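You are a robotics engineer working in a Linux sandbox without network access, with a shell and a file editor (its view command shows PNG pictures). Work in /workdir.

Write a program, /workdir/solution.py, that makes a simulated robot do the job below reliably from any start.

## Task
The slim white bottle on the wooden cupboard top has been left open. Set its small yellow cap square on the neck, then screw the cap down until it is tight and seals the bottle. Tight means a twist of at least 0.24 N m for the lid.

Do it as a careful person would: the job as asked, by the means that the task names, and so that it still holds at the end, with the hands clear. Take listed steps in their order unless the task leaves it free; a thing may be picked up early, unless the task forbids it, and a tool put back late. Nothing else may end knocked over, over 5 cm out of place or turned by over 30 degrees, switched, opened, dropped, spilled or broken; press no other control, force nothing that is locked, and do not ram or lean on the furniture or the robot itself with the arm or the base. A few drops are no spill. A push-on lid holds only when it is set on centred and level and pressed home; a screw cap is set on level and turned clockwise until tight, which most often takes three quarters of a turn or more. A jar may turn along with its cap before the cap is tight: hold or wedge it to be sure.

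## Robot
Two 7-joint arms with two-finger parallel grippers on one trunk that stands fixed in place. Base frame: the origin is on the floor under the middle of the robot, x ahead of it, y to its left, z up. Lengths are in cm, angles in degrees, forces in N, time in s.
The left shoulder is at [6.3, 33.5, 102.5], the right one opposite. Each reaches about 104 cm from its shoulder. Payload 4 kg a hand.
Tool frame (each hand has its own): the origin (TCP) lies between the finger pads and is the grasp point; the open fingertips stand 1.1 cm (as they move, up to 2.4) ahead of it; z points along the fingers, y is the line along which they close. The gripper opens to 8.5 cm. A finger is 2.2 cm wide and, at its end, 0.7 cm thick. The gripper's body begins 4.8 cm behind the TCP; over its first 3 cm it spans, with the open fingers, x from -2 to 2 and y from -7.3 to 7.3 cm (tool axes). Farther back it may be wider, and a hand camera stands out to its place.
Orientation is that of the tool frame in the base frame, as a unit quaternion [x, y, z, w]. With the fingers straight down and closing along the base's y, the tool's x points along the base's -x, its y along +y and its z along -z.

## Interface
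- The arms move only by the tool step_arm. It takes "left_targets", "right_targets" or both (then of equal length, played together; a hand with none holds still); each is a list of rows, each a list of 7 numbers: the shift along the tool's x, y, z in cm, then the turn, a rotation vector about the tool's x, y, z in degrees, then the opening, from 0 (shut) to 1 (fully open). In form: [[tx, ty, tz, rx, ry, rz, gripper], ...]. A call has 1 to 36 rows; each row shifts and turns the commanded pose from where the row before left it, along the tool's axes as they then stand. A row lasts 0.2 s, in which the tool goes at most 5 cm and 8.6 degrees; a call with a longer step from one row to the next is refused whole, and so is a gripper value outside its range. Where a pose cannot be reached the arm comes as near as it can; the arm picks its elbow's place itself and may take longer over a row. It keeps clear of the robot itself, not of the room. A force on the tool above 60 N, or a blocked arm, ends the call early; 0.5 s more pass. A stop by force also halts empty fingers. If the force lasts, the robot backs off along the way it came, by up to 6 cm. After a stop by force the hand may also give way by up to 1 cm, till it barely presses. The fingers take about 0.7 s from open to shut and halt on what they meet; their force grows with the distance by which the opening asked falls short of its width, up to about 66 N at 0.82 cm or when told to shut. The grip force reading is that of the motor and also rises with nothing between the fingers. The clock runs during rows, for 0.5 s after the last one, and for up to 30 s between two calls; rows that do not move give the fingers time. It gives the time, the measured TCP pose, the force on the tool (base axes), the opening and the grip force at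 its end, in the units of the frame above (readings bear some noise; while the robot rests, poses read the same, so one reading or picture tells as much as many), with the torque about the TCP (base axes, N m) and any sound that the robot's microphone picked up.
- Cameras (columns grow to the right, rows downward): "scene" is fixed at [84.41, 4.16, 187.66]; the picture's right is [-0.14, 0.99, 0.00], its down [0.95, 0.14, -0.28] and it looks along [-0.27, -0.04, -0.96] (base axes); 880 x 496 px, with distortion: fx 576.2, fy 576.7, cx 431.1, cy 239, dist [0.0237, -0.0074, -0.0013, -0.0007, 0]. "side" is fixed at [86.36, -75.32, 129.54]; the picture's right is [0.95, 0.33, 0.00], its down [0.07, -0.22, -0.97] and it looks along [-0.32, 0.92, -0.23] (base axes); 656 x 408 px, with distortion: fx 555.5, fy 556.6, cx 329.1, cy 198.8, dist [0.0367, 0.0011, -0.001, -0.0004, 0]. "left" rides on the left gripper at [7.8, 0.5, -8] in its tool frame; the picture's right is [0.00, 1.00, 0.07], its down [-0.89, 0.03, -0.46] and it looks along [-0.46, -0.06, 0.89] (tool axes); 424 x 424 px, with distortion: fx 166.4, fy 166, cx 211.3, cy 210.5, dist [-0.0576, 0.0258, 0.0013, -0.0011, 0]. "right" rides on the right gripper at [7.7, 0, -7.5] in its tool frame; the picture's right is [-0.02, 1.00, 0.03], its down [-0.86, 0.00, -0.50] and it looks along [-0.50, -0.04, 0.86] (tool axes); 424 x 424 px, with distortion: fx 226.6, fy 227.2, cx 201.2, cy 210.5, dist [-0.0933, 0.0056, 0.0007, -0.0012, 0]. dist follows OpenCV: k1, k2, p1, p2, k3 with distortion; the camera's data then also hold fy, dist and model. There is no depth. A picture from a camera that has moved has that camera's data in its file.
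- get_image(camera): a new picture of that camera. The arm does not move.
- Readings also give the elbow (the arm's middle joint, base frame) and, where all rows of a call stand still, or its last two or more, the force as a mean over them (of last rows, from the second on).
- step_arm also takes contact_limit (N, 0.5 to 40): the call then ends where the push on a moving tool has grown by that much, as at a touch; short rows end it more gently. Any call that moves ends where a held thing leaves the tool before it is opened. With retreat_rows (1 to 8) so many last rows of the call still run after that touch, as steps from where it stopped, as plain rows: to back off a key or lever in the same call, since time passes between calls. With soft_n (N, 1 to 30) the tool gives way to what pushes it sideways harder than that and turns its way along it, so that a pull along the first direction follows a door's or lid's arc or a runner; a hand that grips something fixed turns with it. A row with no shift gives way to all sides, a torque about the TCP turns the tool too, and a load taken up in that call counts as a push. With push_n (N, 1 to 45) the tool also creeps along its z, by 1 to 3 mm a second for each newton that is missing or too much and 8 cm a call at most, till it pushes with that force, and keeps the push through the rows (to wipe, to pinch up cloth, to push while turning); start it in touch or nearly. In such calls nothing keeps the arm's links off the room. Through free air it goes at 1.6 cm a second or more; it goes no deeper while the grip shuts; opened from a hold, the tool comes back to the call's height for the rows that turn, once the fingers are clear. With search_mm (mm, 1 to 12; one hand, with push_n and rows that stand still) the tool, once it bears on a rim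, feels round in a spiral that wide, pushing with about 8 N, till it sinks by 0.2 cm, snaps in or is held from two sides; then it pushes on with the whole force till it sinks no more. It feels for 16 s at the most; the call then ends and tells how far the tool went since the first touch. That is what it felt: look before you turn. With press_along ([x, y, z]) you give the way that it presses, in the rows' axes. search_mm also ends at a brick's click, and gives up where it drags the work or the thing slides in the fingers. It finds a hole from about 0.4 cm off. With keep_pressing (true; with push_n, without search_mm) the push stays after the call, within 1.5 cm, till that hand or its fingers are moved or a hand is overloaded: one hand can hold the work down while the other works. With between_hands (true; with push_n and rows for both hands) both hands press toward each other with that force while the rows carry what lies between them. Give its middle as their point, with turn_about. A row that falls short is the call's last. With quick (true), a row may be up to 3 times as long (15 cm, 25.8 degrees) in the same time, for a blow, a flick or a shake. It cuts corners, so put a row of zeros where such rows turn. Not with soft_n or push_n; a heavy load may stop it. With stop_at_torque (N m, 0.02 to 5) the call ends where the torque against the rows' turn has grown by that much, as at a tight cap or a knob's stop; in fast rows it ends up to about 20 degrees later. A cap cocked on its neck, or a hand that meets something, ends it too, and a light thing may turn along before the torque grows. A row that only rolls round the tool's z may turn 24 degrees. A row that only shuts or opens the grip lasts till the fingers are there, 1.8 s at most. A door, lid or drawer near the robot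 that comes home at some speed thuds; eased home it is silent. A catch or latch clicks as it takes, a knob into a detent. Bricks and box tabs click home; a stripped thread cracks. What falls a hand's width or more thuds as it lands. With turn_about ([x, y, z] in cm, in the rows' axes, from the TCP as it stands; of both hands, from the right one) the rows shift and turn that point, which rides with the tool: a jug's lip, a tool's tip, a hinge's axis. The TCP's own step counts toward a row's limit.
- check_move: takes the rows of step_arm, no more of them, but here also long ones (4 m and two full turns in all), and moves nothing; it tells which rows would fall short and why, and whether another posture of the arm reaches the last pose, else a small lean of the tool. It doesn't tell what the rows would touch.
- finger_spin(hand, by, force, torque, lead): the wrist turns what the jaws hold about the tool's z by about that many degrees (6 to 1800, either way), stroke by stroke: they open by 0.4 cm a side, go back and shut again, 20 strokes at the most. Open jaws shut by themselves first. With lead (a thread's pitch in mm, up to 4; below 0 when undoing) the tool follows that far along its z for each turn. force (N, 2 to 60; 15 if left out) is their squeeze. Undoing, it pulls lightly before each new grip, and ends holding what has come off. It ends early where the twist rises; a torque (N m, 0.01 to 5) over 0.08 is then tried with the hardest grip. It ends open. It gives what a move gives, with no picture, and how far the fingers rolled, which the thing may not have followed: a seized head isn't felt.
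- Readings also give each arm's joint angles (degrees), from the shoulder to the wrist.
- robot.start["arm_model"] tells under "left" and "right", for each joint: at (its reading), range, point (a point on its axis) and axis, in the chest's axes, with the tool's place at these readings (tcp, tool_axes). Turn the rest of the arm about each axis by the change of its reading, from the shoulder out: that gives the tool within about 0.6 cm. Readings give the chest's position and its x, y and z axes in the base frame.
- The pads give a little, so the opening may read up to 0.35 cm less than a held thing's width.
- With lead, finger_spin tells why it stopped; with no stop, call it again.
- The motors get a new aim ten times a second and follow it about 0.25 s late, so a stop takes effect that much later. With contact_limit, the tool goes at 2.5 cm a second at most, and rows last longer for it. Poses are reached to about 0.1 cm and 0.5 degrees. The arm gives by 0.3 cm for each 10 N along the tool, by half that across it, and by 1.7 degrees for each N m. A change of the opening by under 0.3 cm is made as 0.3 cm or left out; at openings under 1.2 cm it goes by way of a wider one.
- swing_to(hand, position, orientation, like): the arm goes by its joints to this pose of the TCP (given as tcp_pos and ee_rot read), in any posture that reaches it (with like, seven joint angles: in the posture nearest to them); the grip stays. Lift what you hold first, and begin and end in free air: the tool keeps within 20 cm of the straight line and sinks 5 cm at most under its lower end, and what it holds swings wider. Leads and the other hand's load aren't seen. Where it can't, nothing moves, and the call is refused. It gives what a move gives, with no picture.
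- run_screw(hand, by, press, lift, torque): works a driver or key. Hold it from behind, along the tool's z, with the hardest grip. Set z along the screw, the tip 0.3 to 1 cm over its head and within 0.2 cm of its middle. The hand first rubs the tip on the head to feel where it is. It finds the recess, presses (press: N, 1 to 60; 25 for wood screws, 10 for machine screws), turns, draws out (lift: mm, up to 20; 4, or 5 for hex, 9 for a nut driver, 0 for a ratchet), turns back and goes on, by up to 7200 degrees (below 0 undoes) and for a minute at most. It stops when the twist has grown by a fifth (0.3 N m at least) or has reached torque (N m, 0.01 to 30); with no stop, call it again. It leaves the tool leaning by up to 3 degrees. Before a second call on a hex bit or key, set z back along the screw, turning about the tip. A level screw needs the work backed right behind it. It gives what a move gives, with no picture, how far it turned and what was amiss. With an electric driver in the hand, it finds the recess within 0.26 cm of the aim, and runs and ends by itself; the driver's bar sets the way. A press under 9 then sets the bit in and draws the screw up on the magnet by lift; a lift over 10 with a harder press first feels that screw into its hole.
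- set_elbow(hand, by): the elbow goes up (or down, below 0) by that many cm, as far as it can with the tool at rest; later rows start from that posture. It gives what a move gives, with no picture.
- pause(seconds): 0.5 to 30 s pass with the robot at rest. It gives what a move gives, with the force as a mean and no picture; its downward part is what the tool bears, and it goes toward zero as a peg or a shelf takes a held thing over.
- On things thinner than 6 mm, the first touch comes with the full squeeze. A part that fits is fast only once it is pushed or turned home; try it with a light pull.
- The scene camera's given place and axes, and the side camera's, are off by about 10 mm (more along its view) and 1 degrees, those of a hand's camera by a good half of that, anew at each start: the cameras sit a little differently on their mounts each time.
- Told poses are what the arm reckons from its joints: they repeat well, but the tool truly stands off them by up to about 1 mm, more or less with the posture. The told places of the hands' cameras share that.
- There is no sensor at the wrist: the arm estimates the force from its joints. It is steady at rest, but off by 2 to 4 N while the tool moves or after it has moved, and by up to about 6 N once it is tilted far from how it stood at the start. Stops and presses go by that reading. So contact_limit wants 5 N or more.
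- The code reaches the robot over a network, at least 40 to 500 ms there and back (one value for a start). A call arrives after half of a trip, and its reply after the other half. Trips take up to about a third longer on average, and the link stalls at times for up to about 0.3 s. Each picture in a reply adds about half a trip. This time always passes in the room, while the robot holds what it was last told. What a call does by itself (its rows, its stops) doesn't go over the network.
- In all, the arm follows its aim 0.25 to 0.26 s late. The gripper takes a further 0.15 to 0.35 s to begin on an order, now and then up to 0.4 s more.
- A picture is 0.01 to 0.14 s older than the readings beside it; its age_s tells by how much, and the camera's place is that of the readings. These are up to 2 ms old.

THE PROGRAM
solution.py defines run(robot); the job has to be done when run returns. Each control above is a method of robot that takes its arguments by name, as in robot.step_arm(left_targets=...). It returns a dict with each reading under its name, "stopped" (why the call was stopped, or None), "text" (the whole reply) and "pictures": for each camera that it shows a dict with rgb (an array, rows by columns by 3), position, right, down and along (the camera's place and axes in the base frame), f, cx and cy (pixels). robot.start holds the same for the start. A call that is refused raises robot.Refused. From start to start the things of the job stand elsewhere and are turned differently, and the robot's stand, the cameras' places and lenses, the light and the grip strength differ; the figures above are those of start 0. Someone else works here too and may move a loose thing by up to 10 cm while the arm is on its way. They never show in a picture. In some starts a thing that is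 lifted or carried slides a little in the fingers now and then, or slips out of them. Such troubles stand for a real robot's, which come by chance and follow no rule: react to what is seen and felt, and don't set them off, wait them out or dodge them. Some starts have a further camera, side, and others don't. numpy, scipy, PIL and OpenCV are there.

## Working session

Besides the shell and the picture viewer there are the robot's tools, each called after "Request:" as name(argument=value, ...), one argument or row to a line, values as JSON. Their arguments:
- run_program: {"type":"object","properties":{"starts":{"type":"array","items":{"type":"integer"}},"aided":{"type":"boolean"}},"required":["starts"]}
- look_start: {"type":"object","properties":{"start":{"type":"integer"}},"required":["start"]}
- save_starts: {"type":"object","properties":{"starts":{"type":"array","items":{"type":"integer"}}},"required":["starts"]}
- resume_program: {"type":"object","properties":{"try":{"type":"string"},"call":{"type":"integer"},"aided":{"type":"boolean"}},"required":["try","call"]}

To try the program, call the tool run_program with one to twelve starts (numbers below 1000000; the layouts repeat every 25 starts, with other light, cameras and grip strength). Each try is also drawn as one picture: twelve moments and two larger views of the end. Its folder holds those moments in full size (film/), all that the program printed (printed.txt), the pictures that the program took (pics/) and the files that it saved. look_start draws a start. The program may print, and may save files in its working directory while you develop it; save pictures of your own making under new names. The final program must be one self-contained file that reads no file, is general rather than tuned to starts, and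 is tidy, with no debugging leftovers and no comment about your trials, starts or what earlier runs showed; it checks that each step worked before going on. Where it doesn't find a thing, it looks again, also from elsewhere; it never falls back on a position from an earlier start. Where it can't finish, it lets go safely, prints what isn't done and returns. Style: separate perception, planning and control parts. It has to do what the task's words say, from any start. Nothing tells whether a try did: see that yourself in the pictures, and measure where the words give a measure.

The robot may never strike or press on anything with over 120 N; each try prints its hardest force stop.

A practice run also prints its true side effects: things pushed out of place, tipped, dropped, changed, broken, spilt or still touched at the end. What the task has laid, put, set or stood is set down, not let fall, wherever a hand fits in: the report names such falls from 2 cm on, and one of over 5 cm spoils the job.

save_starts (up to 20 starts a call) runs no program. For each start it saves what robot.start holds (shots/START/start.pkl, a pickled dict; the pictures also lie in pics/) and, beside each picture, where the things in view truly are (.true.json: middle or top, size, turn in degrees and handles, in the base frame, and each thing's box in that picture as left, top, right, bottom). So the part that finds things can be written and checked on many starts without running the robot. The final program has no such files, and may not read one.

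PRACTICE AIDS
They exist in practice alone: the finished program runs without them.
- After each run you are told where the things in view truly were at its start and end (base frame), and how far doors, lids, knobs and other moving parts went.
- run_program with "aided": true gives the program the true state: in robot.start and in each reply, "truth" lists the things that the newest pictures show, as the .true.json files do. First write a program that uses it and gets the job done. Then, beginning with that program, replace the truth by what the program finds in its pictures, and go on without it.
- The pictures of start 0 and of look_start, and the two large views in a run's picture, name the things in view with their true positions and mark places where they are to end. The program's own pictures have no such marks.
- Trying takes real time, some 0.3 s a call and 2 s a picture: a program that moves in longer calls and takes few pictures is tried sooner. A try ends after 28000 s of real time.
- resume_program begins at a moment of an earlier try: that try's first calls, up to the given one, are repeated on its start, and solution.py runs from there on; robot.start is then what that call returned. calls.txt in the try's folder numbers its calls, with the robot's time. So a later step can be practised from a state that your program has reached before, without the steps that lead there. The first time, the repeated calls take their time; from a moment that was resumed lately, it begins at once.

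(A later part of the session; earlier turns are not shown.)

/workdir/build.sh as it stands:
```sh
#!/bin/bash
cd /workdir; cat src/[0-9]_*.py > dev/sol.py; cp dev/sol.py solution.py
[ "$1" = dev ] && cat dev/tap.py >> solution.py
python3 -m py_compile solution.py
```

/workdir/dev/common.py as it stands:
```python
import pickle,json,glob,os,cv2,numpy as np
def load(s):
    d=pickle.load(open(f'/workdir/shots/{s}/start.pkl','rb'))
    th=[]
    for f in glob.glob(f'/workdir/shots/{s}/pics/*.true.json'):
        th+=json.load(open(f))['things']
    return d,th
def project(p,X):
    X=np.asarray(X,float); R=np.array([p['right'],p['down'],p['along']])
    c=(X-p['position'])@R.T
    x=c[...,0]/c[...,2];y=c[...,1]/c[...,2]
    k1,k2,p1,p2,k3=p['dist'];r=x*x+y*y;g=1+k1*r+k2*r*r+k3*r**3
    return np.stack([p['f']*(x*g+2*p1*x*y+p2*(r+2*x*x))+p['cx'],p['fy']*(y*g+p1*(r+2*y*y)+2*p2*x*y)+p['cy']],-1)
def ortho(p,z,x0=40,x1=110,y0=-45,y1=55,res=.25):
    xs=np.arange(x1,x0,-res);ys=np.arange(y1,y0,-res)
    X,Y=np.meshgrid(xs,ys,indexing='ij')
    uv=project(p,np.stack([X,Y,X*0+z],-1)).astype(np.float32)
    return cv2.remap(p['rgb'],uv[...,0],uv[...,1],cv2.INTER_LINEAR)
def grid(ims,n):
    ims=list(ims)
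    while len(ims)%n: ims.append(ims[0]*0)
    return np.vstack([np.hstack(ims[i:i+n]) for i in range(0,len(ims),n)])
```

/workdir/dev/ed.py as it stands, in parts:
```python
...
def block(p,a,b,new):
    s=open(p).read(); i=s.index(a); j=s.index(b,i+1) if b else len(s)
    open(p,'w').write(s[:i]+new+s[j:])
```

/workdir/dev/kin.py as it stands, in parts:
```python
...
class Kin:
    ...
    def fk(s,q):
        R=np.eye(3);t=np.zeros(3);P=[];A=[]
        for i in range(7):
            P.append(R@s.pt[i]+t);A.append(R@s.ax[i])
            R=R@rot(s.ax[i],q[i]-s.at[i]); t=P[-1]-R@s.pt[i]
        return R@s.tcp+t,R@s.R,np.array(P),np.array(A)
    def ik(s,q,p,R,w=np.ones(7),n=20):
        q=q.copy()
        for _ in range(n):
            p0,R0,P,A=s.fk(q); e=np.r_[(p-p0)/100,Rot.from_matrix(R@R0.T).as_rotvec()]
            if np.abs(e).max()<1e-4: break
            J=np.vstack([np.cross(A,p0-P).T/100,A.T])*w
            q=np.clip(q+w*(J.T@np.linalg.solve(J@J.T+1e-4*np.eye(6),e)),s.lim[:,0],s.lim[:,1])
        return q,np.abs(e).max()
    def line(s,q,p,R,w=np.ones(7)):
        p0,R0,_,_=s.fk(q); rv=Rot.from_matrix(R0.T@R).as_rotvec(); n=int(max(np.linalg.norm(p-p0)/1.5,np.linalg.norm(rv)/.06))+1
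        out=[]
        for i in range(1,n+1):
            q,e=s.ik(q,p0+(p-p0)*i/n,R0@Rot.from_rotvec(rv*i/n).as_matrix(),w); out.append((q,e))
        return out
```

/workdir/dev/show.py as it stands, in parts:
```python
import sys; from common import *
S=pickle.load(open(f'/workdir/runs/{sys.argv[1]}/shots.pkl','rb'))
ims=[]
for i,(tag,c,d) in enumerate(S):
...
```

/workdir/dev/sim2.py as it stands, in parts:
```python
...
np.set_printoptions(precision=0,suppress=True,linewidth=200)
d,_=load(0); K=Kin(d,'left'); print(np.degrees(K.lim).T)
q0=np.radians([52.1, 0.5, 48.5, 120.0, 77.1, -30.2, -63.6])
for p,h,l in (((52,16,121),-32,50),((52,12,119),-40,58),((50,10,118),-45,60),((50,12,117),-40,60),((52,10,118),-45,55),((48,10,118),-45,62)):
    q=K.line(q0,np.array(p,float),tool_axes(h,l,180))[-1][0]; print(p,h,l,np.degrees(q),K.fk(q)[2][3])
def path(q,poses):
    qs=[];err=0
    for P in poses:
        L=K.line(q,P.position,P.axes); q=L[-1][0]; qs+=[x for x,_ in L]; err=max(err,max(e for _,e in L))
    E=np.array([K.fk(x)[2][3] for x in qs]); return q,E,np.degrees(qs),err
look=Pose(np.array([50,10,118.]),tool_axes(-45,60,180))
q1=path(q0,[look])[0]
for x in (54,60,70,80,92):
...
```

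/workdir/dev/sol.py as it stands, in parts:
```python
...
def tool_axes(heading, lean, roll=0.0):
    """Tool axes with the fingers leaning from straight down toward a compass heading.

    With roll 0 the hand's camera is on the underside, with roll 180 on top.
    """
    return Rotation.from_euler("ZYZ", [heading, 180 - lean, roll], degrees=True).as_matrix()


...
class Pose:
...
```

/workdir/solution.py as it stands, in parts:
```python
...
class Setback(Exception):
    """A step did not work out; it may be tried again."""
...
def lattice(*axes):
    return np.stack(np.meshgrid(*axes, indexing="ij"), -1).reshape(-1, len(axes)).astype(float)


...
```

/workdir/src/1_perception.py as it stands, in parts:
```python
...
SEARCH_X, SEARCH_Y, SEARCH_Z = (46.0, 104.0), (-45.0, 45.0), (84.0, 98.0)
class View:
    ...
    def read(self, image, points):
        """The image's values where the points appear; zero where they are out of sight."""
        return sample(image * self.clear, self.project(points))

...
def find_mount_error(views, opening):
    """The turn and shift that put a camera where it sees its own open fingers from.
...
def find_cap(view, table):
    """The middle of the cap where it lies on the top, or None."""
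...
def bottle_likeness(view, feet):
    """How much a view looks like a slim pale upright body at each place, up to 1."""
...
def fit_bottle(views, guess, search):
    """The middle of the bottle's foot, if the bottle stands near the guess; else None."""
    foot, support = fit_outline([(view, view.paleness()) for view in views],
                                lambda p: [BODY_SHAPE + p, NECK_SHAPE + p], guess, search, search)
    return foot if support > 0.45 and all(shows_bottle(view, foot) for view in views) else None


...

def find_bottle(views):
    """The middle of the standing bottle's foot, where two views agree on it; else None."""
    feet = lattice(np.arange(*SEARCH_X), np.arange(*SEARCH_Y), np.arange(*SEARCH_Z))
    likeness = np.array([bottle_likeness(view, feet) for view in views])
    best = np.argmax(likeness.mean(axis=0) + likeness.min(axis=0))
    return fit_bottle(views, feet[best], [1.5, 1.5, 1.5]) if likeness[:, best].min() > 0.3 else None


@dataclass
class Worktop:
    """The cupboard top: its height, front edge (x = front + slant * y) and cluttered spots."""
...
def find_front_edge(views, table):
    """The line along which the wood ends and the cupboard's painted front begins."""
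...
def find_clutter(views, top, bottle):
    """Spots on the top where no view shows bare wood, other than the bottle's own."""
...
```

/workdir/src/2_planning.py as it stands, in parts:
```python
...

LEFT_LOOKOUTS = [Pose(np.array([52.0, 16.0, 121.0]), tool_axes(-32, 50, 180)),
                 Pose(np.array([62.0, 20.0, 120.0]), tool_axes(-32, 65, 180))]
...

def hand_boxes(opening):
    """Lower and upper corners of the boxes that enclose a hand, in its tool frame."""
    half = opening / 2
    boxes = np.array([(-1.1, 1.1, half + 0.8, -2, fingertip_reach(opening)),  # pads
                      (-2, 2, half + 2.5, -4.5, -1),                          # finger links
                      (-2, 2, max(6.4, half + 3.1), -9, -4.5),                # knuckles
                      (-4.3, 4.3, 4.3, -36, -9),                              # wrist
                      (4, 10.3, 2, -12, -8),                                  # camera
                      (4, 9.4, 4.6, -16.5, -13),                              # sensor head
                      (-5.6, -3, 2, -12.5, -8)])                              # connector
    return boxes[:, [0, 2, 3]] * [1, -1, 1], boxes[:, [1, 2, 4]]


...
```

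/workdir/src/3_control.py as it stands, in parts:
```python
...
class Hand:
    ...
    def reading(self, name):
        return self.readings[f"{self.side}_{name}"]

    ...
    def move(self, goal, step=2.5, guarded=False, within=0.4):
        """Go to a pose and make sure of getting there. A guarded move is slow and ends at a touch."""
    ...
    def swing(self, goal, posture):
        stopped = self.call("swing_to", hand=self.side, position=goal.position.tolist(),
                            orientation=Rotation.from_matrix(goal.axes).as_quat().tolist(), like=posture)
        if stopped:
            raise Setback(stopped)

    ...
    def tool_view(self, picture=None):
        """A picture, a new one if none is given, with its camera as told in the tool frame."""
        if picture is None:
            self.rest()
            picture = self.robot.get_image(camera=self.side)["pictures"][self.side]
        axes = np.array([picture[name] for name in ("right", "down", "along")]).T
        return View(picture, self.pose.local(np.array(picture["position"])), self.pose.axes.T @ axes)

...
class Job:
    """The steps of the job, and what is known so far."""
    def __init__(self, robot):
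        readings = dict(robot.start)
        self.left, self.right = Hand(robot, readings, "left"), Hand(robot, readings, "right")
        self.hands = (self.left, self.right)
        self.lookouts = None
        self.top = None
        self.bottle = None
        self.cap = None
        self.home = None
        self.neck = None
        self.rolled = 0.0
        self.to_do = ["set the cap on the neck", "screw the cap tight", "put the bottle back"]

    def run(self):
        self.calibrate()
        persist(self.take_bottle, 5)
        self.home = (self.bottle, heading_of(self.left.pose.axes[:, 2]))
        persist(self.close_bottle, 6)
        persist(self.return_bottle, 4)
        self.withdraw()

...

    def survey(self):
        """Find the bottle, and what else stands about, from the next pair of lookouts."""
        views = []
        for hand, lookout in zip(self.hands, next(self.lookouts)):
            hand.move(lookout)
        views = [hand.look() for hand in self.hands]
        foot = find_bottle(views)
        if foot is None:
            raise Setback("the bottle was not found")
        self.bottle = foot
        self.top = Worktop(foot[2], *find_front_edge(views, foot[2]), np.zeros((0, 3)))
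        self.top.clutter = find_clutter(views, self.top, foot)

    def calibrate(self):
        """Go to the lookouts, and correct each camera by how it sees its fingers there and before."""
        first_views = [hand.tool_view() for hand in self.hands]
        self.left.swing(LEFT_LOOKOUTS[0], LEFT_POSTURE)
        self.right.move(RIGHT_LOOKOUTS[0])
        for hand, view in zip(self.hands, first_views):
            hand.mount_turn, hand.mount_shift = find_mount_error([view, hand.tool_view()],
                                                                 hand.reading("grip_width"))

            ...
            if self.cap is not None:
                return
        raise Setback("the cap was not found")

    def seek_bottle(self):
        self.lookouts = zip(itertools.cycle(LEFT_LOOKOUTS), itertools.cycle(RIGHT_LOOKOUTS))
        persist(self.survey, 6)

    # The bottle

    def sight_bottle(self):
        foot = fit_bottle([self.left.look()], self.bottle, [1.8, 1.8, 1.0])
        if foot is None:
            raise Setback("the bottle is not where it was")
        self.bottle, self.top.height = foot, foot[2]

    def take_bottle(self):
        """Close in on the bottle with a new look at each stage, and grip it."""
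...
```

```bash
cd /workdir/dev; python3 - <<'E'
s=open('sim2.py').read()
a=s.index('for p,h,l in'); b=s.index('def path')
s=s[:a]+s[b:]
s=s.replace("look=Pose(np.array([50,10,118.]),tool_axes(-45,60,180))\nq1=path(q0,[look])[0]","""look=Pose(np.array([53,11,118.]),tool_axes(-42,60,180))
q1=path(q0,[look])[0]
for k in range(4):
    print(np.degrees(q1),K.fk(q1)[2][3])
    q1[2]+=.06; q1,e=K.ik(q1,look.position,look.axes,w=np.array([1,1,0,1,1,1,1.]),n=100)
print(np.degrees(q1),K.fk(q1)[2][3])""")
open('sim2.py','w').write(s)
E
python3 sim2.py; python3 - <<'E'
from common import *
for s in range(40):
    d,_=load(s); print(s,d['left_tcp_pos'],d['left_elbow'],d['right_tcp_pos'],[round(d['pictures'][h]['f']) for h in('left','right')],d['pictures']['left']['rgb'].shape)
E
```

```text
[[-175. -126. -175.    2. -175. -117. -175.]
 [ 175.  126.  175.  145.  175.  117.  175.]]
[  54.   -5.   42.  114.  120.  -28. -104.] [  5.  36. 144.]
[  58.   -6.   46.  114.  121.  -27. -104.] [  5.  37. 144.]
[  62.   -6.   49.  114.  122.  -26. -105.] [  5.  37. 144.]
[  66.   -7.   52.  115.  124.  -26. -106.] [  5.  38. 144.]
[  70.   -8.   56.  115.  126.  -25. -108.] [  5.  38. 144.]
54 h-66 ey -1..39 z122 q6  -81..-23 q4 122 | h-64 ey  2..39 z124 q6  -94..-22 q4 127 | h-59 ey  5..38 z125 q6 -107..-24 q4 137 | h-57 ey 38..54 z126 q6  -56..-24 q4 140 | h-53 ey 38..61 z124 q6  -54..-19 q4 141 | h-47 ey 40..68 z122 q6  -51.. 32 q4 141 |
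60 h-60 ey -1..39 z122 q6  -74..-23 q4 119 | h-58 ey  2..39 z124 q6  -87..-22 q4 123 | h-55 ey  5..39 z125 q6  -99..-22 q4 129 | h-48 ey 36..48 z126 q6  -61..-22 q4 137 | h-45 ey 38..55 z125 q6  -59..-22 q4 140 | h-40 ey 38..61 z124 q6  -55..-14 q4 140 |
70 h-52 ey -1..39 z118 q6  -63..-23 q4 116 | h-50 ey  1..39 z121 q6  -74..-23 q4 117 | h-47 ey  4..39 z123 q6  -85..-22 q4 120 | h-42 ey  6..39 z124 q6  -95..-20 q4 124 | h-37 ey  7..39 z125 q6  -98..-23 q4 128 | h-26 ey 37..50 z126 q6  -66..-19 q4 135 |
80 h-47 ey -2..39 z114 q6  -59..-23 q4 115 | h-42 ey  0..39 z117 q6  -71..-23 q4 115 | h-39 ey  2..39 z119 q6  -78..-23 q4 116 | h-35 ey  4..39 z121 q6  -91..-23 q4 117 | h-30 ey  6..39 z122 q6  -96..-22 q4 121 | h-25 ey  6..39 z122 q6  -95..-23 q4 121 |
92 far h-38 ey -1..39 z110 q6  -72..-23 q4 115 | h-33 ey  1..39 z113 q6  -79..-23 q4 115 | h-27 ey  2..39 z115 q6  -87..-23 q4 115 | h-23 ey  4..39 z116 q6  -98..-23 q4 121 | h-18 ey  5..39 z117 q6  -97..-23 q4 121 |
0 [34.56, 14.76, 120.03] [9.01, 31.9, 144.4] [40.38, -22.03, 115.53] [166, 227] (424, 424, 3)
1 [42.11, 18.43, 115.54] [15.59, 35.1, 143.38] [35.25, -12.97, 115.5] [204, 204] (424, 424, 3)
2 [42.92, 16.47, 115.05] [16.4, 33.19, 143.19] [34.61, -14.75, 117.69] [182, 163] (424, 424, 3)
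3 [45.79, 4.05, 117.61] [22.88, 23.78, 139.92] [36.09, -28.6, 115.43] [180, 172] (424, 424, 3)
4 [34.52, 14.82, 115.98] [9.1, 33.1, 144.4] [34.94, -13.94, 115.98] [175, 216] (424, 424, 3)
5 [36.61, 8.37, 114.63] [12.48, 28.4, 143.79] [38.5, -25.16, 119.22] [155, 184] (424, 424, 3)
6 [37.23, 5.84, 115.05] [14.0, 26.9, 143.3] [37.95, -26.13, 119.63] [168, 176] (424, 424, 3)
7 [36.59, 8.7, 114.75] [13.21, 29.7, 143.8] [38.41, -25.28, 118.59] [147, 181] (424, 424, 3)
8 [45.87, 2.84, 116.21] [22.29, 22.2, 139.81] [39.07, -24.28, 118.8] [182, 169] (424, 424, 3)
9 [37.03, 6.56, 114.43] [13.61, 27.41, 143.49] [40.36, -22.03, 114.46] [178, 220] (424, 424, 3)
10 [33.8, 16.4, 121.87] [8.1, 32.4, 144.5] [34.77, -14.33, 122.51] [170, 198] (424, 424, 3)
11 [36.55, 8.6, 115.28] [12.41, 28.61, 143.8] [31.1, -21.31, 122.61] [156, 160] (424, 424, 3)
12 [36.9, 7.19, 114.71] [13.39, 28.0, 143.61] [33.89, -16.31, 119.8] [173, 176] (424, 424, 3)
13 [32.87, 18.2, 122.26] [6.71, 33.19, 144.61] [34.19, -15.66, 118.14] [213, 206] (424, 424, 3)
14 [34.45, 15.11, 120.46] [9.21, 32.49, 144.42] [34.9, -14.14, 115.75] [175, 209] (424, 424, 3)
15 [34.36, 15.37, 118.27] [8.3, 32.3, 144.49] [35.81, -11.54, 116.17] [162, 183] (424, 424, 3)
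16 [32.86, 18.29, 122.28] [6.61, 33.2, 144.59] [36.5, -8.94, 115.08] [195, 174] (424, 424, 3)
17 [33.93, 16.14, 123.13] [8.7, 32.1, 144.49] [35.08, -13.63, 115.4] [174, 156] (424, 424, 3)
18 [33.31, 17.48, 121.36] [7.09, 33.0, 144.49] [35.66, -11.9, 115.4] [228, 163] (424, 424, 3)
19 [37.87, 26.15, 116.27] [12.7, 44.4, 142.5] [36.01, -10.78, 116.23] [186, 156] (424, 424, 3)
20 [42.23, 18.02, 115.86] [14.1, 31.8, 143.69] [36.54, -8.76, 115.89] [172, 183] (424, 424, 3)
21 [31.71, 20.22, 121.74] [5.49, 35.4, 144.5] [35.02, -13.97, 122.3] [181, 168] (424, 424, 3)
22 [35.73, 11.66, 114.94] [11.12, 31.18, 144.2] [34.4, -15.15, 118.3] [183, 162] (424, 424, 3)
23 [33.99, 16.09, 117.86] [7.61, 32.5, 144.5] [33.77, -16.51, 118.99] [167, 156] (424, 424, 3)
24 [41.77, 19.14, 115.69] [14.7, 35.01, 143.59] [35.56, -12.28, 115.62] [201, 195] (424, 424, 3)
25 [36.6, 8.92, 115.54] [12.79, 29.29, 143.8] [41.59, -19.67, 115.54] [170, 162] (424, 424, 3)
26 [40.67, 21.43, 115.5] [11.71, 33.48, 144.21] [41.16, -20.5, 115.52] [192, 173] (424, 424, 3)
27 [34.8, 14.28, 121.87] [10.21, 31.9, 144.29] [35.86, -11.15, 115.03] [157, 180] (424, 424, 3)
28 [37.09, 6.22, 120.27] [14.51, 26.59, 143.2] [37.09, -27.22, 119.65] [190, 196] (424, 424, 3)
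29 [35.43, 12.8, 115.98] [10.5, 31.7, 144.31] [33.43, -17.29, 118.75] [175, 160] (424, 424, 3)
30 [36.42, 9.43, 114.61] [13.0, 30.31, 143.91] [36.65, -27.81, 119.87] [165, 167] (424, 424, 3)
31 [36.26, 10.04, 115.07] [11.7, 29.62, 144.0] [36.07, -28.48, 120.44] [249, 189] (424, 424, 3)
32 [37.07, 6.16, 119.8] [14.78, 27.1, 143.21] [34.84, -30.11, 117.71] [143, 170] (424, 424, 3)
33 [37.16, 5.51, 116.17] [14.81, 27.21, 143.19] [29.6, -23.25, 123.99] [173, 169] (424, 424, 3)
34 [37.02, 6.64, 114.43] [14.71, 28.7, 143.42] [37.66, -26.35, 117.75] [164, 178] (424, 424, 3)
35 [40.82, 21.24, 115.11] [11.61, 32.69, 144.21] [42.73, -16.94, 115.12] [152, 163] (424, 424, 3)
36 [36.86, 7.6, 115.27] [12.59, 27.51, 143.7] [28.8, -24.22, 124.96] [183, 173] (424, 424, 3)
37 [35.62, 12.17, 114.69] [11.49, 32.31, 144.2] [32.66, -18.58, 119.7] [157, 164] (424, 424, 3)
38 [34.09, 15.82, 122.03] [8.71, 32.2, 144.5] [36.16, -10.25, 115.65] [186, 165] (424, 424, 3)
39 [35.62, 12.16, 115.78] [10.7, 31.21, 144.29] [39.66, -23.24, 115.79] [200, 192] (424, 424, 3)
```

```bash
cd /workdir/dev; python3 - <<'E'
s=open('sim2.py').read()
s=s.replace("""for k in range(4):
    print(np.degrees(q1),K.fk(q1)[2][3])
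    q1[2]+=.06; q1,e=K.ik(q1,look.position,look.axes,w=np.array([1,1,0,1,1,1,1.]),n=100)""","""import sys
look=Pose(np.array([float(a) for a in sys.argv[1:4]]),tool_axes(float(sys.argv[4]),float(sys.argv[5]),180))
q1,e=K.ik(np.radians([100,float(sys.argv[6]),90,114,100,-40,-80]),look.position,look.axes,w=np.array([1,0,1,1,1,1,1.]),n=200);print(e)""").replace('print(np.degrees(K.lim).T)','')
open('sim2.py','w').write(s)
E
python3 sim2.py 53 11 118 -42 60 12;python3 sim2.py 55 10 116 -42 60 14; python3 sim2.py 54 10 116 -42 65 14
```

```text
7.617032768791887e-06
[113.  12. 120. 115. 103. -49. -91.] [  4.  24. 144.]
54 h-66 ey 25..50 z104 q6  -47.. 22 q4 122!| h-64 ey 25..49 z120 q6  -56.. 15 q4 127!| h-59 ey 21..43 z127 q6  -61..-33 q4 137 | h-57 ey 22..52 z127 q6  -58..-45 q4 139 | h-53 ey 23..56 z127 q6  -59..-50 q4 141 | h-47 ey 24..59 z127 q6  -66..-50 q4 141 |
60 h-60 ey 25..50 z103 q6  -46.. 23 q4 119!| h-58 ey 25..49 z121 q6  -53.. 15 q4 123!| h-55 ey 26..42 z127 q6  -58..-23 q4 129 | h-48 ey 21..48 z127 q6  -62..-34 q4 137 | h-45 ey 22..53 z126 q6  -62..-43 q4 140 | h-40 ey 23..57 z126 q6  -62..-49 q4 140 |
70 h-52 ey 25..57 z102 q6  -45.. -9 q4 116!| h-50 ey 26..46 z116 q6  -45.. 15 q4 117!| h-47 ey 27..54 z126 q6  -55.. 23 q4 120 | h-42 ey 27..44 z127 q6  -57..-20 q4 124 | h-37 ey 21..48 z127 q6  -59..-27 q4 128 | h-26 ey 21..49 z126 q6  -67..-31 q4 135 |
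80 h-47 ey 26..57 z101 q6  -44.. 35 q4 115!| h-42 ey 26..58 z101 q6  -44.. 40 q4 115!| h-39 ey 26..49 z120 q6  -46.. 15 q4 116!| h-35 ey 27..44 z126 q6  -57.. -8 q4 117 | h-30 ey 26..43 z126 q6  -59..-16 q4 121 | h-25 ey 21..47 z127 q6  -57..-21 q4 121 |
92 far h-38 ey 25..48 z101 q6  -47.. 36 q4 115!| h-33 ey 26..57 z100 q6  -43.. 37 q4 115 | h-27 ey 26..57 z100 q6  -43.. 38 q4 115!| h-23 ey 26..55 z123 q6  -61.. 25 q4 121 | h-18 ey 26..43 z124 q6  -62..-11 q4 121 |
9.014885475977508e-06
[ 94.  14. 101. 115.  97. -49. -86.] [  6.  22. 143.]
54 h-66 ey -2..24 z120 q6  -84..-45 q4 121 | h-64 ey  1..26 z123 q6  -96..-43 q4 127 | h-59 ey  5..29 z126 q6 -106..-38 q4 137 | h-57 ey 10..28 z127 q6 -116..-41 q4 140 | h-53 ey 13..33 z128 q6 -117..-30 q4 141 | h-47 ey 24..64 z125 q6  -55..-29 q4 141 |
60 h-60 ey -3..25 z120 q6  -77..-44 q4 118 | h-58 ey  1..26 z123 q6  -89..-42 q4 122 | h-55 ey  5..29 z125 q6  -99..-37 q4 129 | h-48 ey  8..29 z126 q6 -108..-36 q4 137 | h-45 ey  9..31 z127 q6 -114..-35 q4 140 | h-40 ey 11..34 z127 q6 -117..-29 q4 140 |
70 h-52 ey -3..25 z116 q6  -65..-44 q4 115 | h-50 ey -1..26 z120 q6  -76..-42 q4 117 | h-47 ey  3..29 z122 q6  -86..-37 q4 119 | h-42 ey  6..29 z124 q6  -95..-36 q4 124 | h-37 ey  7..30 z125 q6  -99..-36 q4 128 | h-26 ey  6..29 z125 q6  -99..-37 q4 135 |
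80 h-47 ey -3..25 z112 q6  -61..-43 q4 115 | h-42 ey -2..26 z115 q6  -73..-43 q4 115 | h-39 ey  0..27 z118 q6  -80..-40 q4 115 | h-35 ey  3..28 z120 q6  -92..-39 q4 117 | h-30 ey  5..27 z121 q6  -97..-40 q4 121 | h-25 ey  6..27 z122 q6  -96..-41 q4 121 |
92 far h-38 ey -2..25 z109 q6  -74..-34 q4 115 | h-33 ey -1..26 z112 q6  -81..-43 q4 115 | h-27 ey  0..26 z114 q6  -88..-43 q4 115 | h-23 ey  3..26 z115 q6 -100..-43 q4 121 | h-18 ey  3..26 z116 q6  -99..-43 q4 121 |
3.324282387623612e-05
[ 98.  14. 106. 121.  87. -51. -76.] [  6.  22. 143.]
54 h-66 ey -3..24 z120 q6  -84..-46 q4 124 | h-64 ey  1..26 z123 q6  -96..-44 q4 127 | h-59 ey  5..29 z125 q6 -107..-39 q4 137 | h-57 ey 10..29 z127 q6 -116..-43 q4 140 | h-53 ey 13..34 z128 q6 -117..-28 q4 141 | h-47 ey 24..64 z125 q6  -55..-25 q4 141 |
60 h-60 ey -3..25 z120 q6  -77..-45 q4 122 | h-58 ey  1..26 z123 q6  -89..-43 q4 124 | h-55 ey  5..28 z125 q6  -99..-42 q4 129 | h-48 ey  7..30 z126 q6 -108..-40 q4 137 | h-45 ey  9..30 z127 q6 -114..-41 q4 140 | h-40 ey 11..36 z127 q6 -117..-25 q4 140 |
70 h-52 ey -3..25 z116 q6  -65..-45 q4 121 | h-50 ey -1..26 z119 q6  -76..-43 q4 121 | h-47 ey  3..26 z122 q6  -86..-43 q4 122 | h-42 ey  6..27 z124 q6  -96..-44 q4 125 | h-37 ey  7..29 z125 q6  -99..-41 q4 128 | h-26 ey  6..28 z124 q6  -99..-41 q4 135 |
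80 h-47 ey -3..25 z112 q6  -61..-43 q4 121 | h-42 ey -2..26 z115 q6  -73..-44 q4 121 | h-39 ey  0..26 z118 q6  -80..-43 q4 121 | h-35 ey  3..26 z120 q6  -92..-43 q4 121 | h-30 ey  5..27 z121 q6  -97..-42 q4 122 | h-25 ey  6..27 z121 q6  -96..-42 q4 123 |
92 far h-38 ey -2..26 z109 q6  -74..-34 q4 121 | h-33 ey -1..26 z112 q6  -81..-43 q4 121 | h-27 ey  0..26 z114 q6  -88..-44 q4 121 | h-23 ey  3..26 z115 q6 -100..-44 q4 121 | h-18 ey  3..26 z116 q6  -99..-44 q4 121 |
```

```bash
cd /workdir/dev; sed -i 's/\[100,float(sys.argv\[6\]),90,114,100,-40,-80\]/[50,float(sys.argv[6]),50,110,80,-40,-60]/' sim2.py; python3 sim2.py 64 14 118 -35 70 14;python3 sim2.py 64 14 117 -35 75 14
```

```text
5.174038238209277e-06
[ 54.  14.  62. 111.  78. -45. -71.] [ 13.  25. 143.]
54 h-66 ey  1..25 z124 q6  -78..-45 q4 119 | h-64 ey  5..25 z126 q6  -91..-45 q4 127 | h-59 ey  9..25 z128 q6 -101..-45 q4 136 | h-57 ey 13..25 z129 q6 -111..-45 q4 139 | h-53 ey 14..27 z128 q6 -116..-46 q4 141 | h-47 ey 16..33 z128 q6 -117..-43 q4 141 |
60 h-60 ey  1..25 z124 q6  -72..-45 q4 116 | h-58 ey  4..25 z126 q6  -84..-45 q4 120 | h-55 ey  8..25 z128 q6  -95..-45 q4 129 | h-48 ey 10..25 z128 q6 -103..-45 q4 137 | h-45 ey 11..25 z128 q6 -110..-45 q4 140 | h-40 ey 12..28 z128 q6 -114..-46 q4 140 |
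70 h-52 ey  0..25 z120 q6  -61..-45 q4 112 | h-50 ey  3..25 z123 q6  -72..-45 q4 114 | h-47 ey  6..25 z125 q6  -82..-45 q4 117 | h-42 ey  9..25 z126 q6  -92..-45 q4 124 | h-37 ey 10..25 z127 q6  -95..-45 q4 128 | h-26 ey  9..25 z127 q6  -96..-45 q4 135 |
80 h-47 ey -1..25 z115 q6  -58..-41 q4 111 | h-42 ey  2..25 z118 q6  -70..-45 q4 111 | h-39 ey  4..25 z121 q6  -76..-45 q4 112 | h-35 ey  7..25 z122 q6  -88..-45 q4 117 | h-30 ey  8..25 z123 q6  -93..-45 q4 121 | h-25 ey  9..25 z124 q6  -93..-45 q4 121 |
92 far h-38 ey  1..25 z111 q6  -71..-32 q4 111 | h-33 ey  2..25 z114 q6  -78..-42 q4 111 | h-27 ey  4..25 z116 q6  -85..-45 q4 112 | h-23 ey  6..25 z117 q6  -96..-45 q4 121 | h-18 ey  6..25 z118 q6  -95..-45 q4 121 |
3.77595615645987e-05
[ 43.  14.  49. 116.  64. -47. -56.] [ 14.  26. 143.]
54 h-66 ey  4..26 z126 q6  -75..-47 q4 121 | h-64 ey  7..26 z128 q6  -87..-47 q4 126 | h-59 ey 12..26 z129 q6  -97..-47 q4 136 | h-57 ey 15..26 z130 q6 -106..-47 q4 139 | h-53 ey 16..29 z130 q6 -112..-47 q4 141 | h-47 ey 17..34 z129 q6 -115..-48 q4 141 |
60 h-60 ey  3..26 z125 q6  -69..-47 q4 118 | h-58 ey  7..26 z128 q6  -81..-47 q4 121 | h-55 ey 11..26 z129 q6  -91..-47 q4 129 | h-48 ey 13..26 z129 q6 -100..-47 q4 137 | h-45 ey 14..26 z130 q6 -106..-47 q4 140 | h-40 ey 14..30 z129 q6 -110..-47 q4 140 |
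70 h-52 ey  2..26 z122 q6  -58..-47 q4 116 | h-50 ey  5..26 z125 q6  -69..-47 q4 117 | h-47 ey  9..26 z127 q6  -79..-47 q4 118 | h-42 ey 12..26 z128 q6  -88..-47 q4 124 | h-37 ey 12..26 z128 q6  -92..-47 q4 128 | h-26 ey 12..26 z128 q6  -94..-47 q4 135 |
80 h-47 ey  2..26 z117 q6  -56..-39 q4 116 | h-42 ey  4..26 z120 q6  -67..-47 q4 116 | h-39 ey  7..26 z123 q6  -73..-47 q4 116 | h-35 ey 10..26 z124 q6  -85..-47 q4 116 | h-30 ey 11..26 z125 q6  -89..-47 q4 121 | h-25 ey 12..26 z125 q6  -89..-47 q4 121 |
92 far h-38 ey  4..26 z112 q6  -68..-31 q4 116 | h-33 ey  5..26 z116 q6  -75..-40 q4 116 | h-27 ey  7..26 z118 q6  -81..-47 q4 116 | h-23 ey 10..26 z119 q6  -91..-47 q4 121 | h-18 ey 10..26 z120 q6  -91..-47 q4 121 |
```

```bash
cd /workdir/dev; cat > sim3.py <<'E'
from kin import *; from common import load; from sol import *
np.set_printoptions(precision=0,suppress=True,linewidth=200)
for s in (0,3,16,36):
  d,_=load(s); K=Kin(d,'right'); q=K.at
  for p,a in (((50,-32,121),(30,38,28)),((48,-12,122),(5,32,0)),((62,-26,122),(20,24,20)),((58,-8,124),(5,30,0)),((48,-12,122),(5,32,0))):
    L=K.line(q,np.array(p,float),tool_axes(*a)); q=L[-1][0]; print(s,p,np.degrees(q),K.fk(q)[2][3],max(e for _,e in L)>2e-3)
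E
python3 sim3.py
```

```text
0 (50, -32, 121) [ -97.   21. -108.   90.    7.   60.  175.] [  3. -48. 142.] False
0 (48, -12, 122) [ -99.   -4. -128.   81.   11.   68.  153.] [  5. -30. 144.] False
0 (62, -26, 122) [-175.  -19. -175.   56.  -10.   82.  175.] [ 20. -30. 142.] True
0 (58, -8, 124) [-147.  -18. -175.   56.   10.   78.  157.] [ 16. -24. 142.] False
0 (48, -12, 122) [-142.   -1. -175.   82.   15.   69.  150.] [  6. -31. 145.] False
3 (50, -32, 121) [ 98. -41.  55.  93.  40.  72. 144.] [ 11. -60. 134.] False
3 (48, -12, 122) [129.  -6.  86.  83.  26.  72. 140.] [  9. -35. 144.] False
3 (62, -26, 122) [146. -31. 106.  57.  34.  87. 155.] [ 24. -44. 139.] False
3 (58, -8, 124) [175. -27. 112.  58.  48.  88. 136.] [ 25. -33. 140.] True
3 (48, -12, 122) [130.  -6.  86.  83.  27.  72. 140.] [  9. -35. 144.] False
16 (50, -32, 121) [ 74. -21.  64.  93.   5.  61. 175.] [  3. -48. 142.] True
16 (48, -12, 122) [ 73.   1.  36.  83.  17.  70. 147.] [  7. -32. 145.] False
16 (62, -26, 122) [  3.  19.   0.  56.  -7.  82. 175.] [ 20. -33. 142.] True
16 (58, -8, 124) [ 31.  18.  -2.  56.  15.  79. 152.] [ 18. -27. 142.] False
16 (48, -12, 122) [ 34.   2.  -4.  82.  18.  70. 146.] [  7. -33. 145.] False
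36 (50, -32, 121) [ 80. -26.  63.  93.  14.  62. 167.] [  4. -51. 141.] False
36 (48, -12, 122) [ 81.   0.  45.  83.  17.  69. 147.] [  7. -32. 145.] False
36 (62, -26, 122) [  3.  19.   0.  56.  -7.  82. 175.] [ 20. -33. 142.] True
36 (58, -8, 124) [ 31.  18.  -2.  56.  15.  79. 152.] [ 18. -27. 142.] False
36 (48, -12, 122) [ 33.   2.  -4.  82.  18.  70. 146.] [  7. -33. 145.] False
```

```bash
cd /workdir/dev; cat > sim3.py <<'E'
from kin import *; from common import load; from sol import *
np.set_printoptions(precision=0,suppress=True,linewidth=200)
LO=[((50,-12,128),(5,24,0)),((55,-32,126),(22,26,32)),((60,-10,124),(5,26,0)),((50,-12,128),(5,24,0))]
for s in range(40):
  d,_=load(s); K=Kin(d,'right'); q=K.at; o=[]
  for p,a in LO:
    L=K.line(q,np.array(p,float),tool_axes(*a)); q=L[-1][0]; o+=[np.degrees(q),'!' if max(e for _,e in L)>2e-3 else '']
  print(s,np.degrees(K.at),*o)
for s in range(40): print(s,load(s)[0]['left_joint angles'])
E
python3 sim3.py
```

```text
0 [-34.  17. -71.  78.  16.  96. 146.] [ -5.  20. -65.  54.  37.  98. 140.]  [-50.  20. -72.  61.  17.  86. 156.]  [  4.  31. -58.  46.  45.  93. 143.]  [ -4.  20. -63.  54.  36.  98. 141.] 
1 [ 22.   6. -14.  80.   1.  94. 144.] [ 24.  12. -13.  55.  15.  92. 153.]  [ -7.   9.  -0.  63. -12.  85. 175.]  [ 24.  23.  -7.  47.  14.  86. 156.]  [ 26.  12.  -9.  55.  13.  92. 154.] 
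2 [ 31.   4.  -2.  79.   0.  98. 148.] [ 31.  12.  -1.  55.  11.  92. 155.]  [ -0.   9.   8.  63. -14.  85. 175.] ! [ 28.  23.   1.  47.  10.  86. 158.]  [ 32.  12.  -1.  55.  11.  92. 155.] 
3 [110. -25.  68.  90.  24. 100. 140.] [165. -22. 101.  56.  41. 100. 139.]  [120. -27.  86.  64.  29.  89. 148.]  [175. -33. 107.  49.  53.  96. 140.] ! [165. -22.  99.  56.  43. 100. 138.] 
4 [ 14.   5. -22.  80.   2.  95. 145.] [ 18.  13. -21.  54.  17.  93. 151.]  [-14.  10. -10.  62. -10.  85. 174.]  [ 20.  24. -16.  47.  18.  87. 154.]  [ 20.  12. -17.  54.  16.  93. 152.] 
5 [123. -18.  84.  78.  19. 103. 146.] [166. -21. 104.  57.  40.  99. 139.]  [120. -25.  89.  64.  26.  88. 150.]  [175. -33. 108.  49.  52.  95. 141.] ! [165. -22. 101.  57.  42. 100. 138.] 
6 [126. -28.  72.  78.  28. 109. 133.] [165. -25.  94.  56.  47. 102. 136.]  [123. -32.  77.  64.  40.  93. 142.]  [175. -35. 101.  49.  58.  98. 139.] ! [165. -25.  93.  56.  48. 103. 135.] 
7 [-48.  16. -83.  76.  16. 101. 149.] [ -6.  22. -70.  53.  40. 100. 139.]  [-52.  23. -80.  61.  23.  87. 152.]  [  3.  32. -63.  46.  48.  95. 142.]  [ -5.  21. -68.  53.  39.  99. 139.] 
8 [-40.  13. -71.  74.  13. 101. 152.] [ -4.  20. -65.  53.  37.  98. 140.]  [-50.  20. -72.  61.  16.  86. 156.]  [  4.  31. -58.  46.  45.  93. 143.]  [ -4.  19. -63.  53.  36.  98. 141.] 
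9 [-35.  17. -71.  80.  16.  94. 145.] [ -5.  20. -66.  53.  37.  98. 140.]  [-51.  20. -73.  61.  17.  86. 156.]  [  4.  31. -58.  46.  45.  93. 143.]  [ -4.  20. -63.  53.  36.  98. 141.] 
10 [ 26.   6.  -9.  67.   1. 107. 146.] [ 27.  12.  -8.  55.  13.  92. 154.]  [ -4.   9.   3.  63. -13.  85. 175.] ! [ 26.  23.  -4.  47.  12.  86. 157.]  [ 29.  12.  -5.  55.  12.  92. 154.] 
11 [104. -13.  60.  78.  12. 108. 139.] [ 78.  19.  77.  57. -18.  93. 174.]  [ 10.   9.  22.  63. -17.  86. 175.] ! [ 35.  23.  14.  48.   3.  85. 162.]  [ 41.  11.  13.  55.   7.  92. 158.] 
12 [ 30.   2.  -1.  76.   0. 101. 149.] [ 32.  12.  -1.  55.  11.  92. 155.]  [ -0.   9.   8.  63. -14.  85. 175.] ! [ 29.  23.   1.  47.  10.  86. 158.]  [ 32.  12.  -0.  55.  11.  92. 155.] 
13 [ 32.   3.   1.  79.  -0.  98. 149.] [ 33.  12.   1.  55.  10.  92. 156.]  [  1.   9.  10.  63. -14.  85. 175.] ! [ 29.  23.   2.  47.   9.  86. 159.]  [ 33.  12.   1.  55.  10.  92. 155.] 
14 [ 10.   6. -26.  81.   3.  94. 144.] [ 15.  13. -26.  54.  19.  93. 150.]  [-18.  10. -15.  62.  -8.  85. 173.]  [ 18.  24. -21.  47.  21.  87. 153.]  [ 17.  13. -22.  54.  18.  93. 151.] 
15 [ 34.   7.  -2.  77.   0.  95. 144.] [ 32.  12.   0.  55.  11.  92. 155.]  [  0.   9.   9.  63. -14.  85. 175.] ! [ 29.  23.   1.  47.   9.  86. 159.]  [ 32.  12.   0.  55.  11.  92. 155.] 
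16 [ 34.  10.  -5.  76.   1.  94. 141.] [ 31.  12.  -2.  55.  11.  92. 155.]  [ -1.   9.   8.  63. -14.  85. 175.] ! [ 28.  23.  -0.  47.  10.  86. 158.]  [ 31.  12.  -1.  55.  11.  92. 155.] 
17 [  9.   6. -28.  81.   3.  94. 143.] [ 14.  13. -28.  54.  20.  93. 150.]  [-19.  10. -17.  62.  -8.  85. 172.]  [ 17.  24. -22.  47.  22.  87. 152.]  [ 16.  13. -24.  54.  18.  93. 151.] 
18 [ 34.   7.  -2.  79.   0.  94. 145.] [ 32.  12.   0.  55.  11.  92. 155.]  [  0.   9.   9.  63. -14.  85. 175.] ! [ 29.  23.   1.  47.   9.  86. 159.]  [ 32.  12.   0.  55.  11.  92. 155.] 
19 [ 30.   8.  -7.  76.   1.  96. 142.] [ 29.  12.  -5.  55.  12.  92. 154.]  [ -2.   9.   5.  63. -13.  85. 175.] ! [ 27.  23.  -2.  47.  11.  86. 158.]  [ 30.  12.  -3.  55.  12.  92. 155.] 
20 [ 36.  11.  -3.  74.   1.  95. 141.] [ 32.  12.   0.  55.  11.  92. 155.]  [  0.   9.   9.  63. -14.  85. 175.] ! [ 29.  23.   1.  47.   9.  86. 158.]  [ 32.  12.   0.  55.  11.  92. 155.] 
21 [ 28.   6.  -6.  67.   1. 106. 146.] [ 29.  12.  -5.  55.  12.  92. 154.]  [ -2.   9.   5.  63. -13.  85. 175.] ! [ 27.  23.  -2.  47.  11.  86. 158.]  [ 30.  12.  -3.  55.  12.  92. 155.] 
22 [ 33.   3.   1.  78.  -0.  99. 148.] [ 33.  12.   2.  55.  10.  92. 156.]  [  1.   9.  10.  63. -14.  85. 175.] ! [ 29.  23.   2.  47.   9.  86. 159.]  [ 33.  12.   1.  55.  10.  92. 155.] 
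23 [ 32.   2.   1.  78.  -0. 100. 150.] [ 33.  12.   1.  55.  10.  92. 156.]  [  1.   9.   9.  63. -14.  85. 175.] ! [ 29.  23.   2.  47.   9.  86. 159.]  [ 33.  12.   1.  55.  10.  92. 155.] 
24 [ 33.   7.  -2.  79.   0.  94. 145.] [ 32.  12.   0.  55.  11.  92. 155.]  [  0.   9.   9.  63. -14.  85. 175.] ! [ 29.  23.   1.  47.   9.  86. 159.]  [ 32.  12.   0.  55.  11.  92. 155.] 
25 [-14.  13. -46.  75.  10.  95. 150.] [  3.  16. -47.  54.  27.  95. 146.]  [-36.  13. -42.  62.   0.  84. 167.]  [ 10.  27. -40.  46.  33.  90. 148.]  [  5.  15. -43.  54.  26.  95. 146.] 
26 [-19.  13. -51.  76.  10.  95. 150.] [  1.  17. -51.  54.  30.  96. 144.]  [-40.  14. -49.  61.   3.  84. 165.]  [  8.  28. -45.  46.  36.  90. 147.]  [  2.  16. -48.  54.  28.  95. 145.] 
27 [ 36.   8.  -0.  79.   0.  93. 144.] [ 34.  11.   2.  55.  10.  92. 156.]  [  1.   9.  10.  63. -14.  85. 175.] ! [ 29.  23.   2.  47.   9.  86. 159.]  [ 33.  11.   1.  55.  10.  92. 156.] 
28 [-58.  17. -92.  76.  17. 104. 149.] [ -6.  22. -72.  53.  42. 100. 138.]  [-52.  25. -84.  61.  26.  88. 150.]  [  3.  33. -65.  46.  50.  95. 141.]  [ -6.  22. -71.  53.  41. 100. 138.] 
29 [ 29.   1.  -1.  80.   0.  99. 150.] [ 31.  12.  -1.  55.  11.  92. 155.]  [ -1.   9.   8.  63. -14.  85. 175.] ! [ 28.  23.   0.  47.  10.  86. 158.]  [ 32.  12.  -1.  55.  11.  92. 155.] 
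30 [107. -16.  75.  80.  16. 104. 151.] [166. -20. 107.  57.  38.  98. 141.]  [120. -22.  95.  64.  21.  86. 154.]  [175. -32. 110.  49.  51.  95. 141.] ! [166. -21. 103.  57.  40.  99. 139.] 
31 [-63.  18. -98.  76.  18. 106. 149.] [ -7.  23. -73.  53.  42. 100. 138.]  [-52.  26. -85.  61.  27.  88. 150.]  [  3.  33. -66.  46.  51.  95. 141.]  [ -6.  22. -72.  53.  42. 100. 138.] 
32 [ 96. -19.  64.  87.  17. 101. 151.] [167. -19. 109.  57.  36.  97. 142.]  [120. -20.  99.  64.  17.  85. 157.]  [175. -32. 111.  49.  50.  94. 142.] ! [166. -21. 104.  57.  40.  99. 140.] 
33 [ 69.  -9.  37.  77.   5. 110. 150.] [ 61.  13.  43.  56.  -2.  91. 164.]  [ 10.   9.  21.  63. -17.  86. 175.] ! [ 35.  23.  13.  48.   3.  85. 162.]  [ 41.  11.  13.  55.   7.  92. 158.] 
34 [-55.  15. -87.  79.  15. 100. 151.] [ -6.  22. -70.  53.  41. 100. 139.]  [-52.  24. -81.  61.  24.  87. 152.]  [  3.  32. -63.  46.  49.  95. 142.]  [ -5.  21. -69.  53.  40.  99. 139.] 
35 [ -1.  15. -33.  73.   8.  95. 149.] [ 10.  14. -35.  54.  22.  94. 148.]  [-25.  11. -25.  62.  -5.  84. 171.]  [ 15.  25. -29.  47.  26.  88. 151.]  [ 12.  14. -31.  54.  21.  94. 149.] 
36 [ 75. -11.  40.  76.   8. 112. 147.] [ 66.  14.  50.  56.  -5.  91. 166.]  [ 10.   9.  22.  63. -17.  86. 175.] ! [ 35.  23.  14.  48.   3.  85. 162.]  [ 41.  11.  13.  55.   7.  92. 158.] 
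37 [ 36.  -1.   8.  80.   0. 101. 152.] [ 38.  11.   8.  55.   8.  92. 157.]  [  4.   9.  13.  63. -15.  86. 175.] ! [ 31.  23.   5.  47.   7.  85. 160.]  [ 35.  11.   5.  55.   9.  92. 156.] 
38 [ 29.   9.  -9.  76.   1.  95. 142.] [ 27.  12.  -7.  55.  13.  92. 154.]  [ -3.   9.   4.  63. -13.  85. 175.] ! [ 27.  23.  -3.  47.  12.  86. 157.]  [ 29.  12.  -4.  55.  12.  92. 154.] 
39 [-41.  18. -80.  79.  18.  97. 144.] [ -6.  22. -70.  53.  40. 100. 139.]  [-52.  23. -81.  61.  23.  87. 152.]  [  3.  32. -63.  46.  49.  95. 142.]  [ -5.  21. -68.  53.  39.  99. 139.] 
0 [29.7, 4.4, -3.0, 73.6, 0.3, 102.0, 147.6]
1 [-8.3, 14.1, -41.0, 73.7, 9.2, 95.4, 149.0]
2 [2.1, 14.8, -30.5, 72.3, 7.5, 94.8, 148.9]
3 [30.3, 27.3, -12.1, 47.2, 5.7, 105.8, 140.6]
4 [10.1, 4.5, -24.6, 81.4, 1.8, 94.6, 145.5]
5 [39.0, 10.8, 0.6, 75.9, -0.2, 93.3, 141.5]
6 [40.2, 13.9, -0.9, 71.3, 0.3, 94.9, 138.9]
7 [28.9, 11.0, -12.1, 75.9, 2.3, 93.3, 139.3]
8 [35.1, 27.6, -3.9, 48.9, 1.8, 103.5, 141.9]
9 [39.7, 12.9, -0.7, 73.7, 0.2, 93.4, 139.7]
10 [29.3, 2.9, -1.4, 71.8, 0.1, 105.4, 149.4]
11 [38.1, 10.6, -0.4, 75.0, 0.0, 94.3, 141.6]
12 [37.6, 12.3, -2.7, 74.0, 0.6, 93.7, 139.8]
13 [34.5, 0.5, 6.0, 73.5, -0.1, 106.1, 151.6]
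14 [19.2, 4.6, -14.4, 72.8, 1.2, 102.8, 146.8]
15 [30.2, 3.2, -1.6, 78.2, 0.1, 98.6, 148.2]
16 [34.5, 0.4, 6.1, 73.5, -0.1, 106.1, 151.6]
17 [29.9, 3.8, -1.0, 68.4, 0.0, 107.9, 149.0]
18 [30.1, 1.2, 0.8, 74.5, 0.0, 104.3, 150.7]
19 [-54.4, 19.1, -92.2, 82.0, 19.6, 98.2, 144.9]
20 [12.5, 11.5, -12.7, 73.3, 2.4, 95.6, 155.3]
21 [62.6, -3.8, 33.2, 78.0, 2.1, 105.1, 151.2]
22 [25.3, 7.5, -12.0, 79.6, 1.5, 93.0, 143.0]
23 [36.1, 2.0, 5.6, 80.2, -0.2, 97.8, 149.4]
24 [-8.4, 12.8, -38.9, 74.6, 8.0, 95.3, 151.0]
25 [32.8, 10.7, -6.8, 74.6, 1.3, 94.7, 140.6]
26 [1.1, 8.1, -20.6, 78.3, 2.9, 94.1, 158.6]
27 [22.3, 6.0, -12.4, 68.5, 1.4, 105.6, 145.7]
28 [39.6, 14.7, -1.4, 60.5, 0.4, 104.8, 139.1]
29 [22.7, 6.5, -13.6, 78.9, 1.6, 94.8, 143.9]
30 [25.7, 10.4, -15.1, 76.9, 2.7, 93.0, 139.6]
31 [35.8, 9.1, -1.5, 77.3, 0.2, 93.7, 142.7]
32 [36.8, 14.7, -5.8, 61.4, 1.6, 103.9, 138.0]
33 [36.4, 14.5, -6.8, 68.5, 1.7, 97.1, 137.3]
34 [29.9, 13.5, -14.0, 73.4, 3.2, 93.5, 136.7]
35 [8.4, 7.8, -12.0, 78.9, 1.6, 93.4, 159.7]
36 [43.3, 11.7, 5.3, 73.7, -1.1, 94.7, 141.8]
37 [13.6, 7.9, -25.3, 80.3, 3.3, 92.5, 141.4]
38 [27.0, 3.8, -4.7, 70.5, 0.3, 105.7, 148.4]
39 [27.7, 6.9, -8.6, 78.7, 1.1, 94.4, 143.9]
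```

```bash
cd /workdir; cat > /tmp/e.py <<'E'
import sys; sys.path.insert(0,'dev'); from ed import *
P='src/1_perception.py'; C='src/3_control.py'; L='src/2_planning.py'
block(L,'LEFT_LOOKOUTS =','def hand_boxes','''# Where each hand waits, and its arm's posture there: the left elbow points away from the wall.
READY = {"left": Pose(np.array([64.0, 14.0, 117.0]), tool_axes(-35, 75, 180)),
         "right": Pose(np.array([50.0, -12.0, 128.0]), tool_axes(5, 24))}
POSTURES = {"left": [43, 14, 49, 116, 64, -47, -56], "right": [10, 14, -35, 54, 22, 94, 148]}
LOOKOUTS = [READY["right"],
            Pose(np.array([55.0, -32.0, 126.0]), tool_axes(22, 26, 36)),
            Pose(np.array([60.0, -8.0, 122.0]), tool_axes(5, 26))]


''')
block(P,'def find_bottle(','@dataclass','''def find_bottle(views):
    """The middle of the standing bottle's foot, where two or more views agree on it; else None."""
    feet = lattice(np.arange(*SEARCH_X), np.arange(*SEARCH_Y), np.arange(*SEARCH_Z))
    likeness = np.array([bottle_likeness(view, feet) for view in views])
    best = np.argmax(likeness.sum(axis=0) + 2 * np.sort(likeness, axis=0)[-2])
    witnesses = [view for view, score in zip(views, likeness[:, best]) if score > 0.35]
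    return fit_bottle(witnesses, feet[best], [1.5, 1.5, 1.5]) if len(witnesses) > 1 else None


''')
block(C,'    def survey(','    # The bottle\n','''    def get_ready(self):
        """Swing to the ready poses; correct each camera by how it sees its fingers before and after."""
        for hand in (self.right, self.left):
            before = hand.tool_view()
            hand.swing(READY[hand.side], POSTURES[hand.side])
            hand.mount_turn, hand.mount_shift = find_mount_error([before, hand.tool_view()],
                                                                 hand.reading("grip_width"))

    def seek_bottle(self):
        """Find the bottle, and what else stands about, from as many lookouts as it takes."""
        views = [self.left.look()]
        for lookout in LOOKOUTS:
            self.right.move(lookout)
            views.append(self.right.look())
            foot = find_bottle(views) if len(views) > 2 else None
            if foot is not None:
                self.right.move(LOOKOUTS[1])
                self.bottle = foot
                self.top = Worktop(foot[2], *find_front_edge(views[1:], foot[2]), np.zeros((0, 3)))
                self.top.clutter = find_clutter(views, self.top, foot)
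                return
        raise Setback("the bottle was not found")

    def seek_cap(self):
        for lookout in LOOKOUTS:
            self.right.move(lookout)
            self.cap = find_cap(self.right.look(), self.top.height)
            if self.cap is not None:
                return
        raise Setback("the cap was not found")

''')
sub(C,('self.calibrate()','self.get_ready()'),('        self.lookouts = None\n',''),('RIGHT_LOOKOUTS[0]','READY["right"]'),('LEFT_LOOKOUTS[0]','READY["left"]'))
E
python3 /tmp/e.py; ./build.sh dev; cat >> solution.py <<'E'
def _r(robot):
    j=Job(robot); j.get_ready(); print([j.left.readings[h+'_joint angles'] for h in('left','right')]); j.seek_bottle()
_run=_r
E
```

```text
(no output)
```

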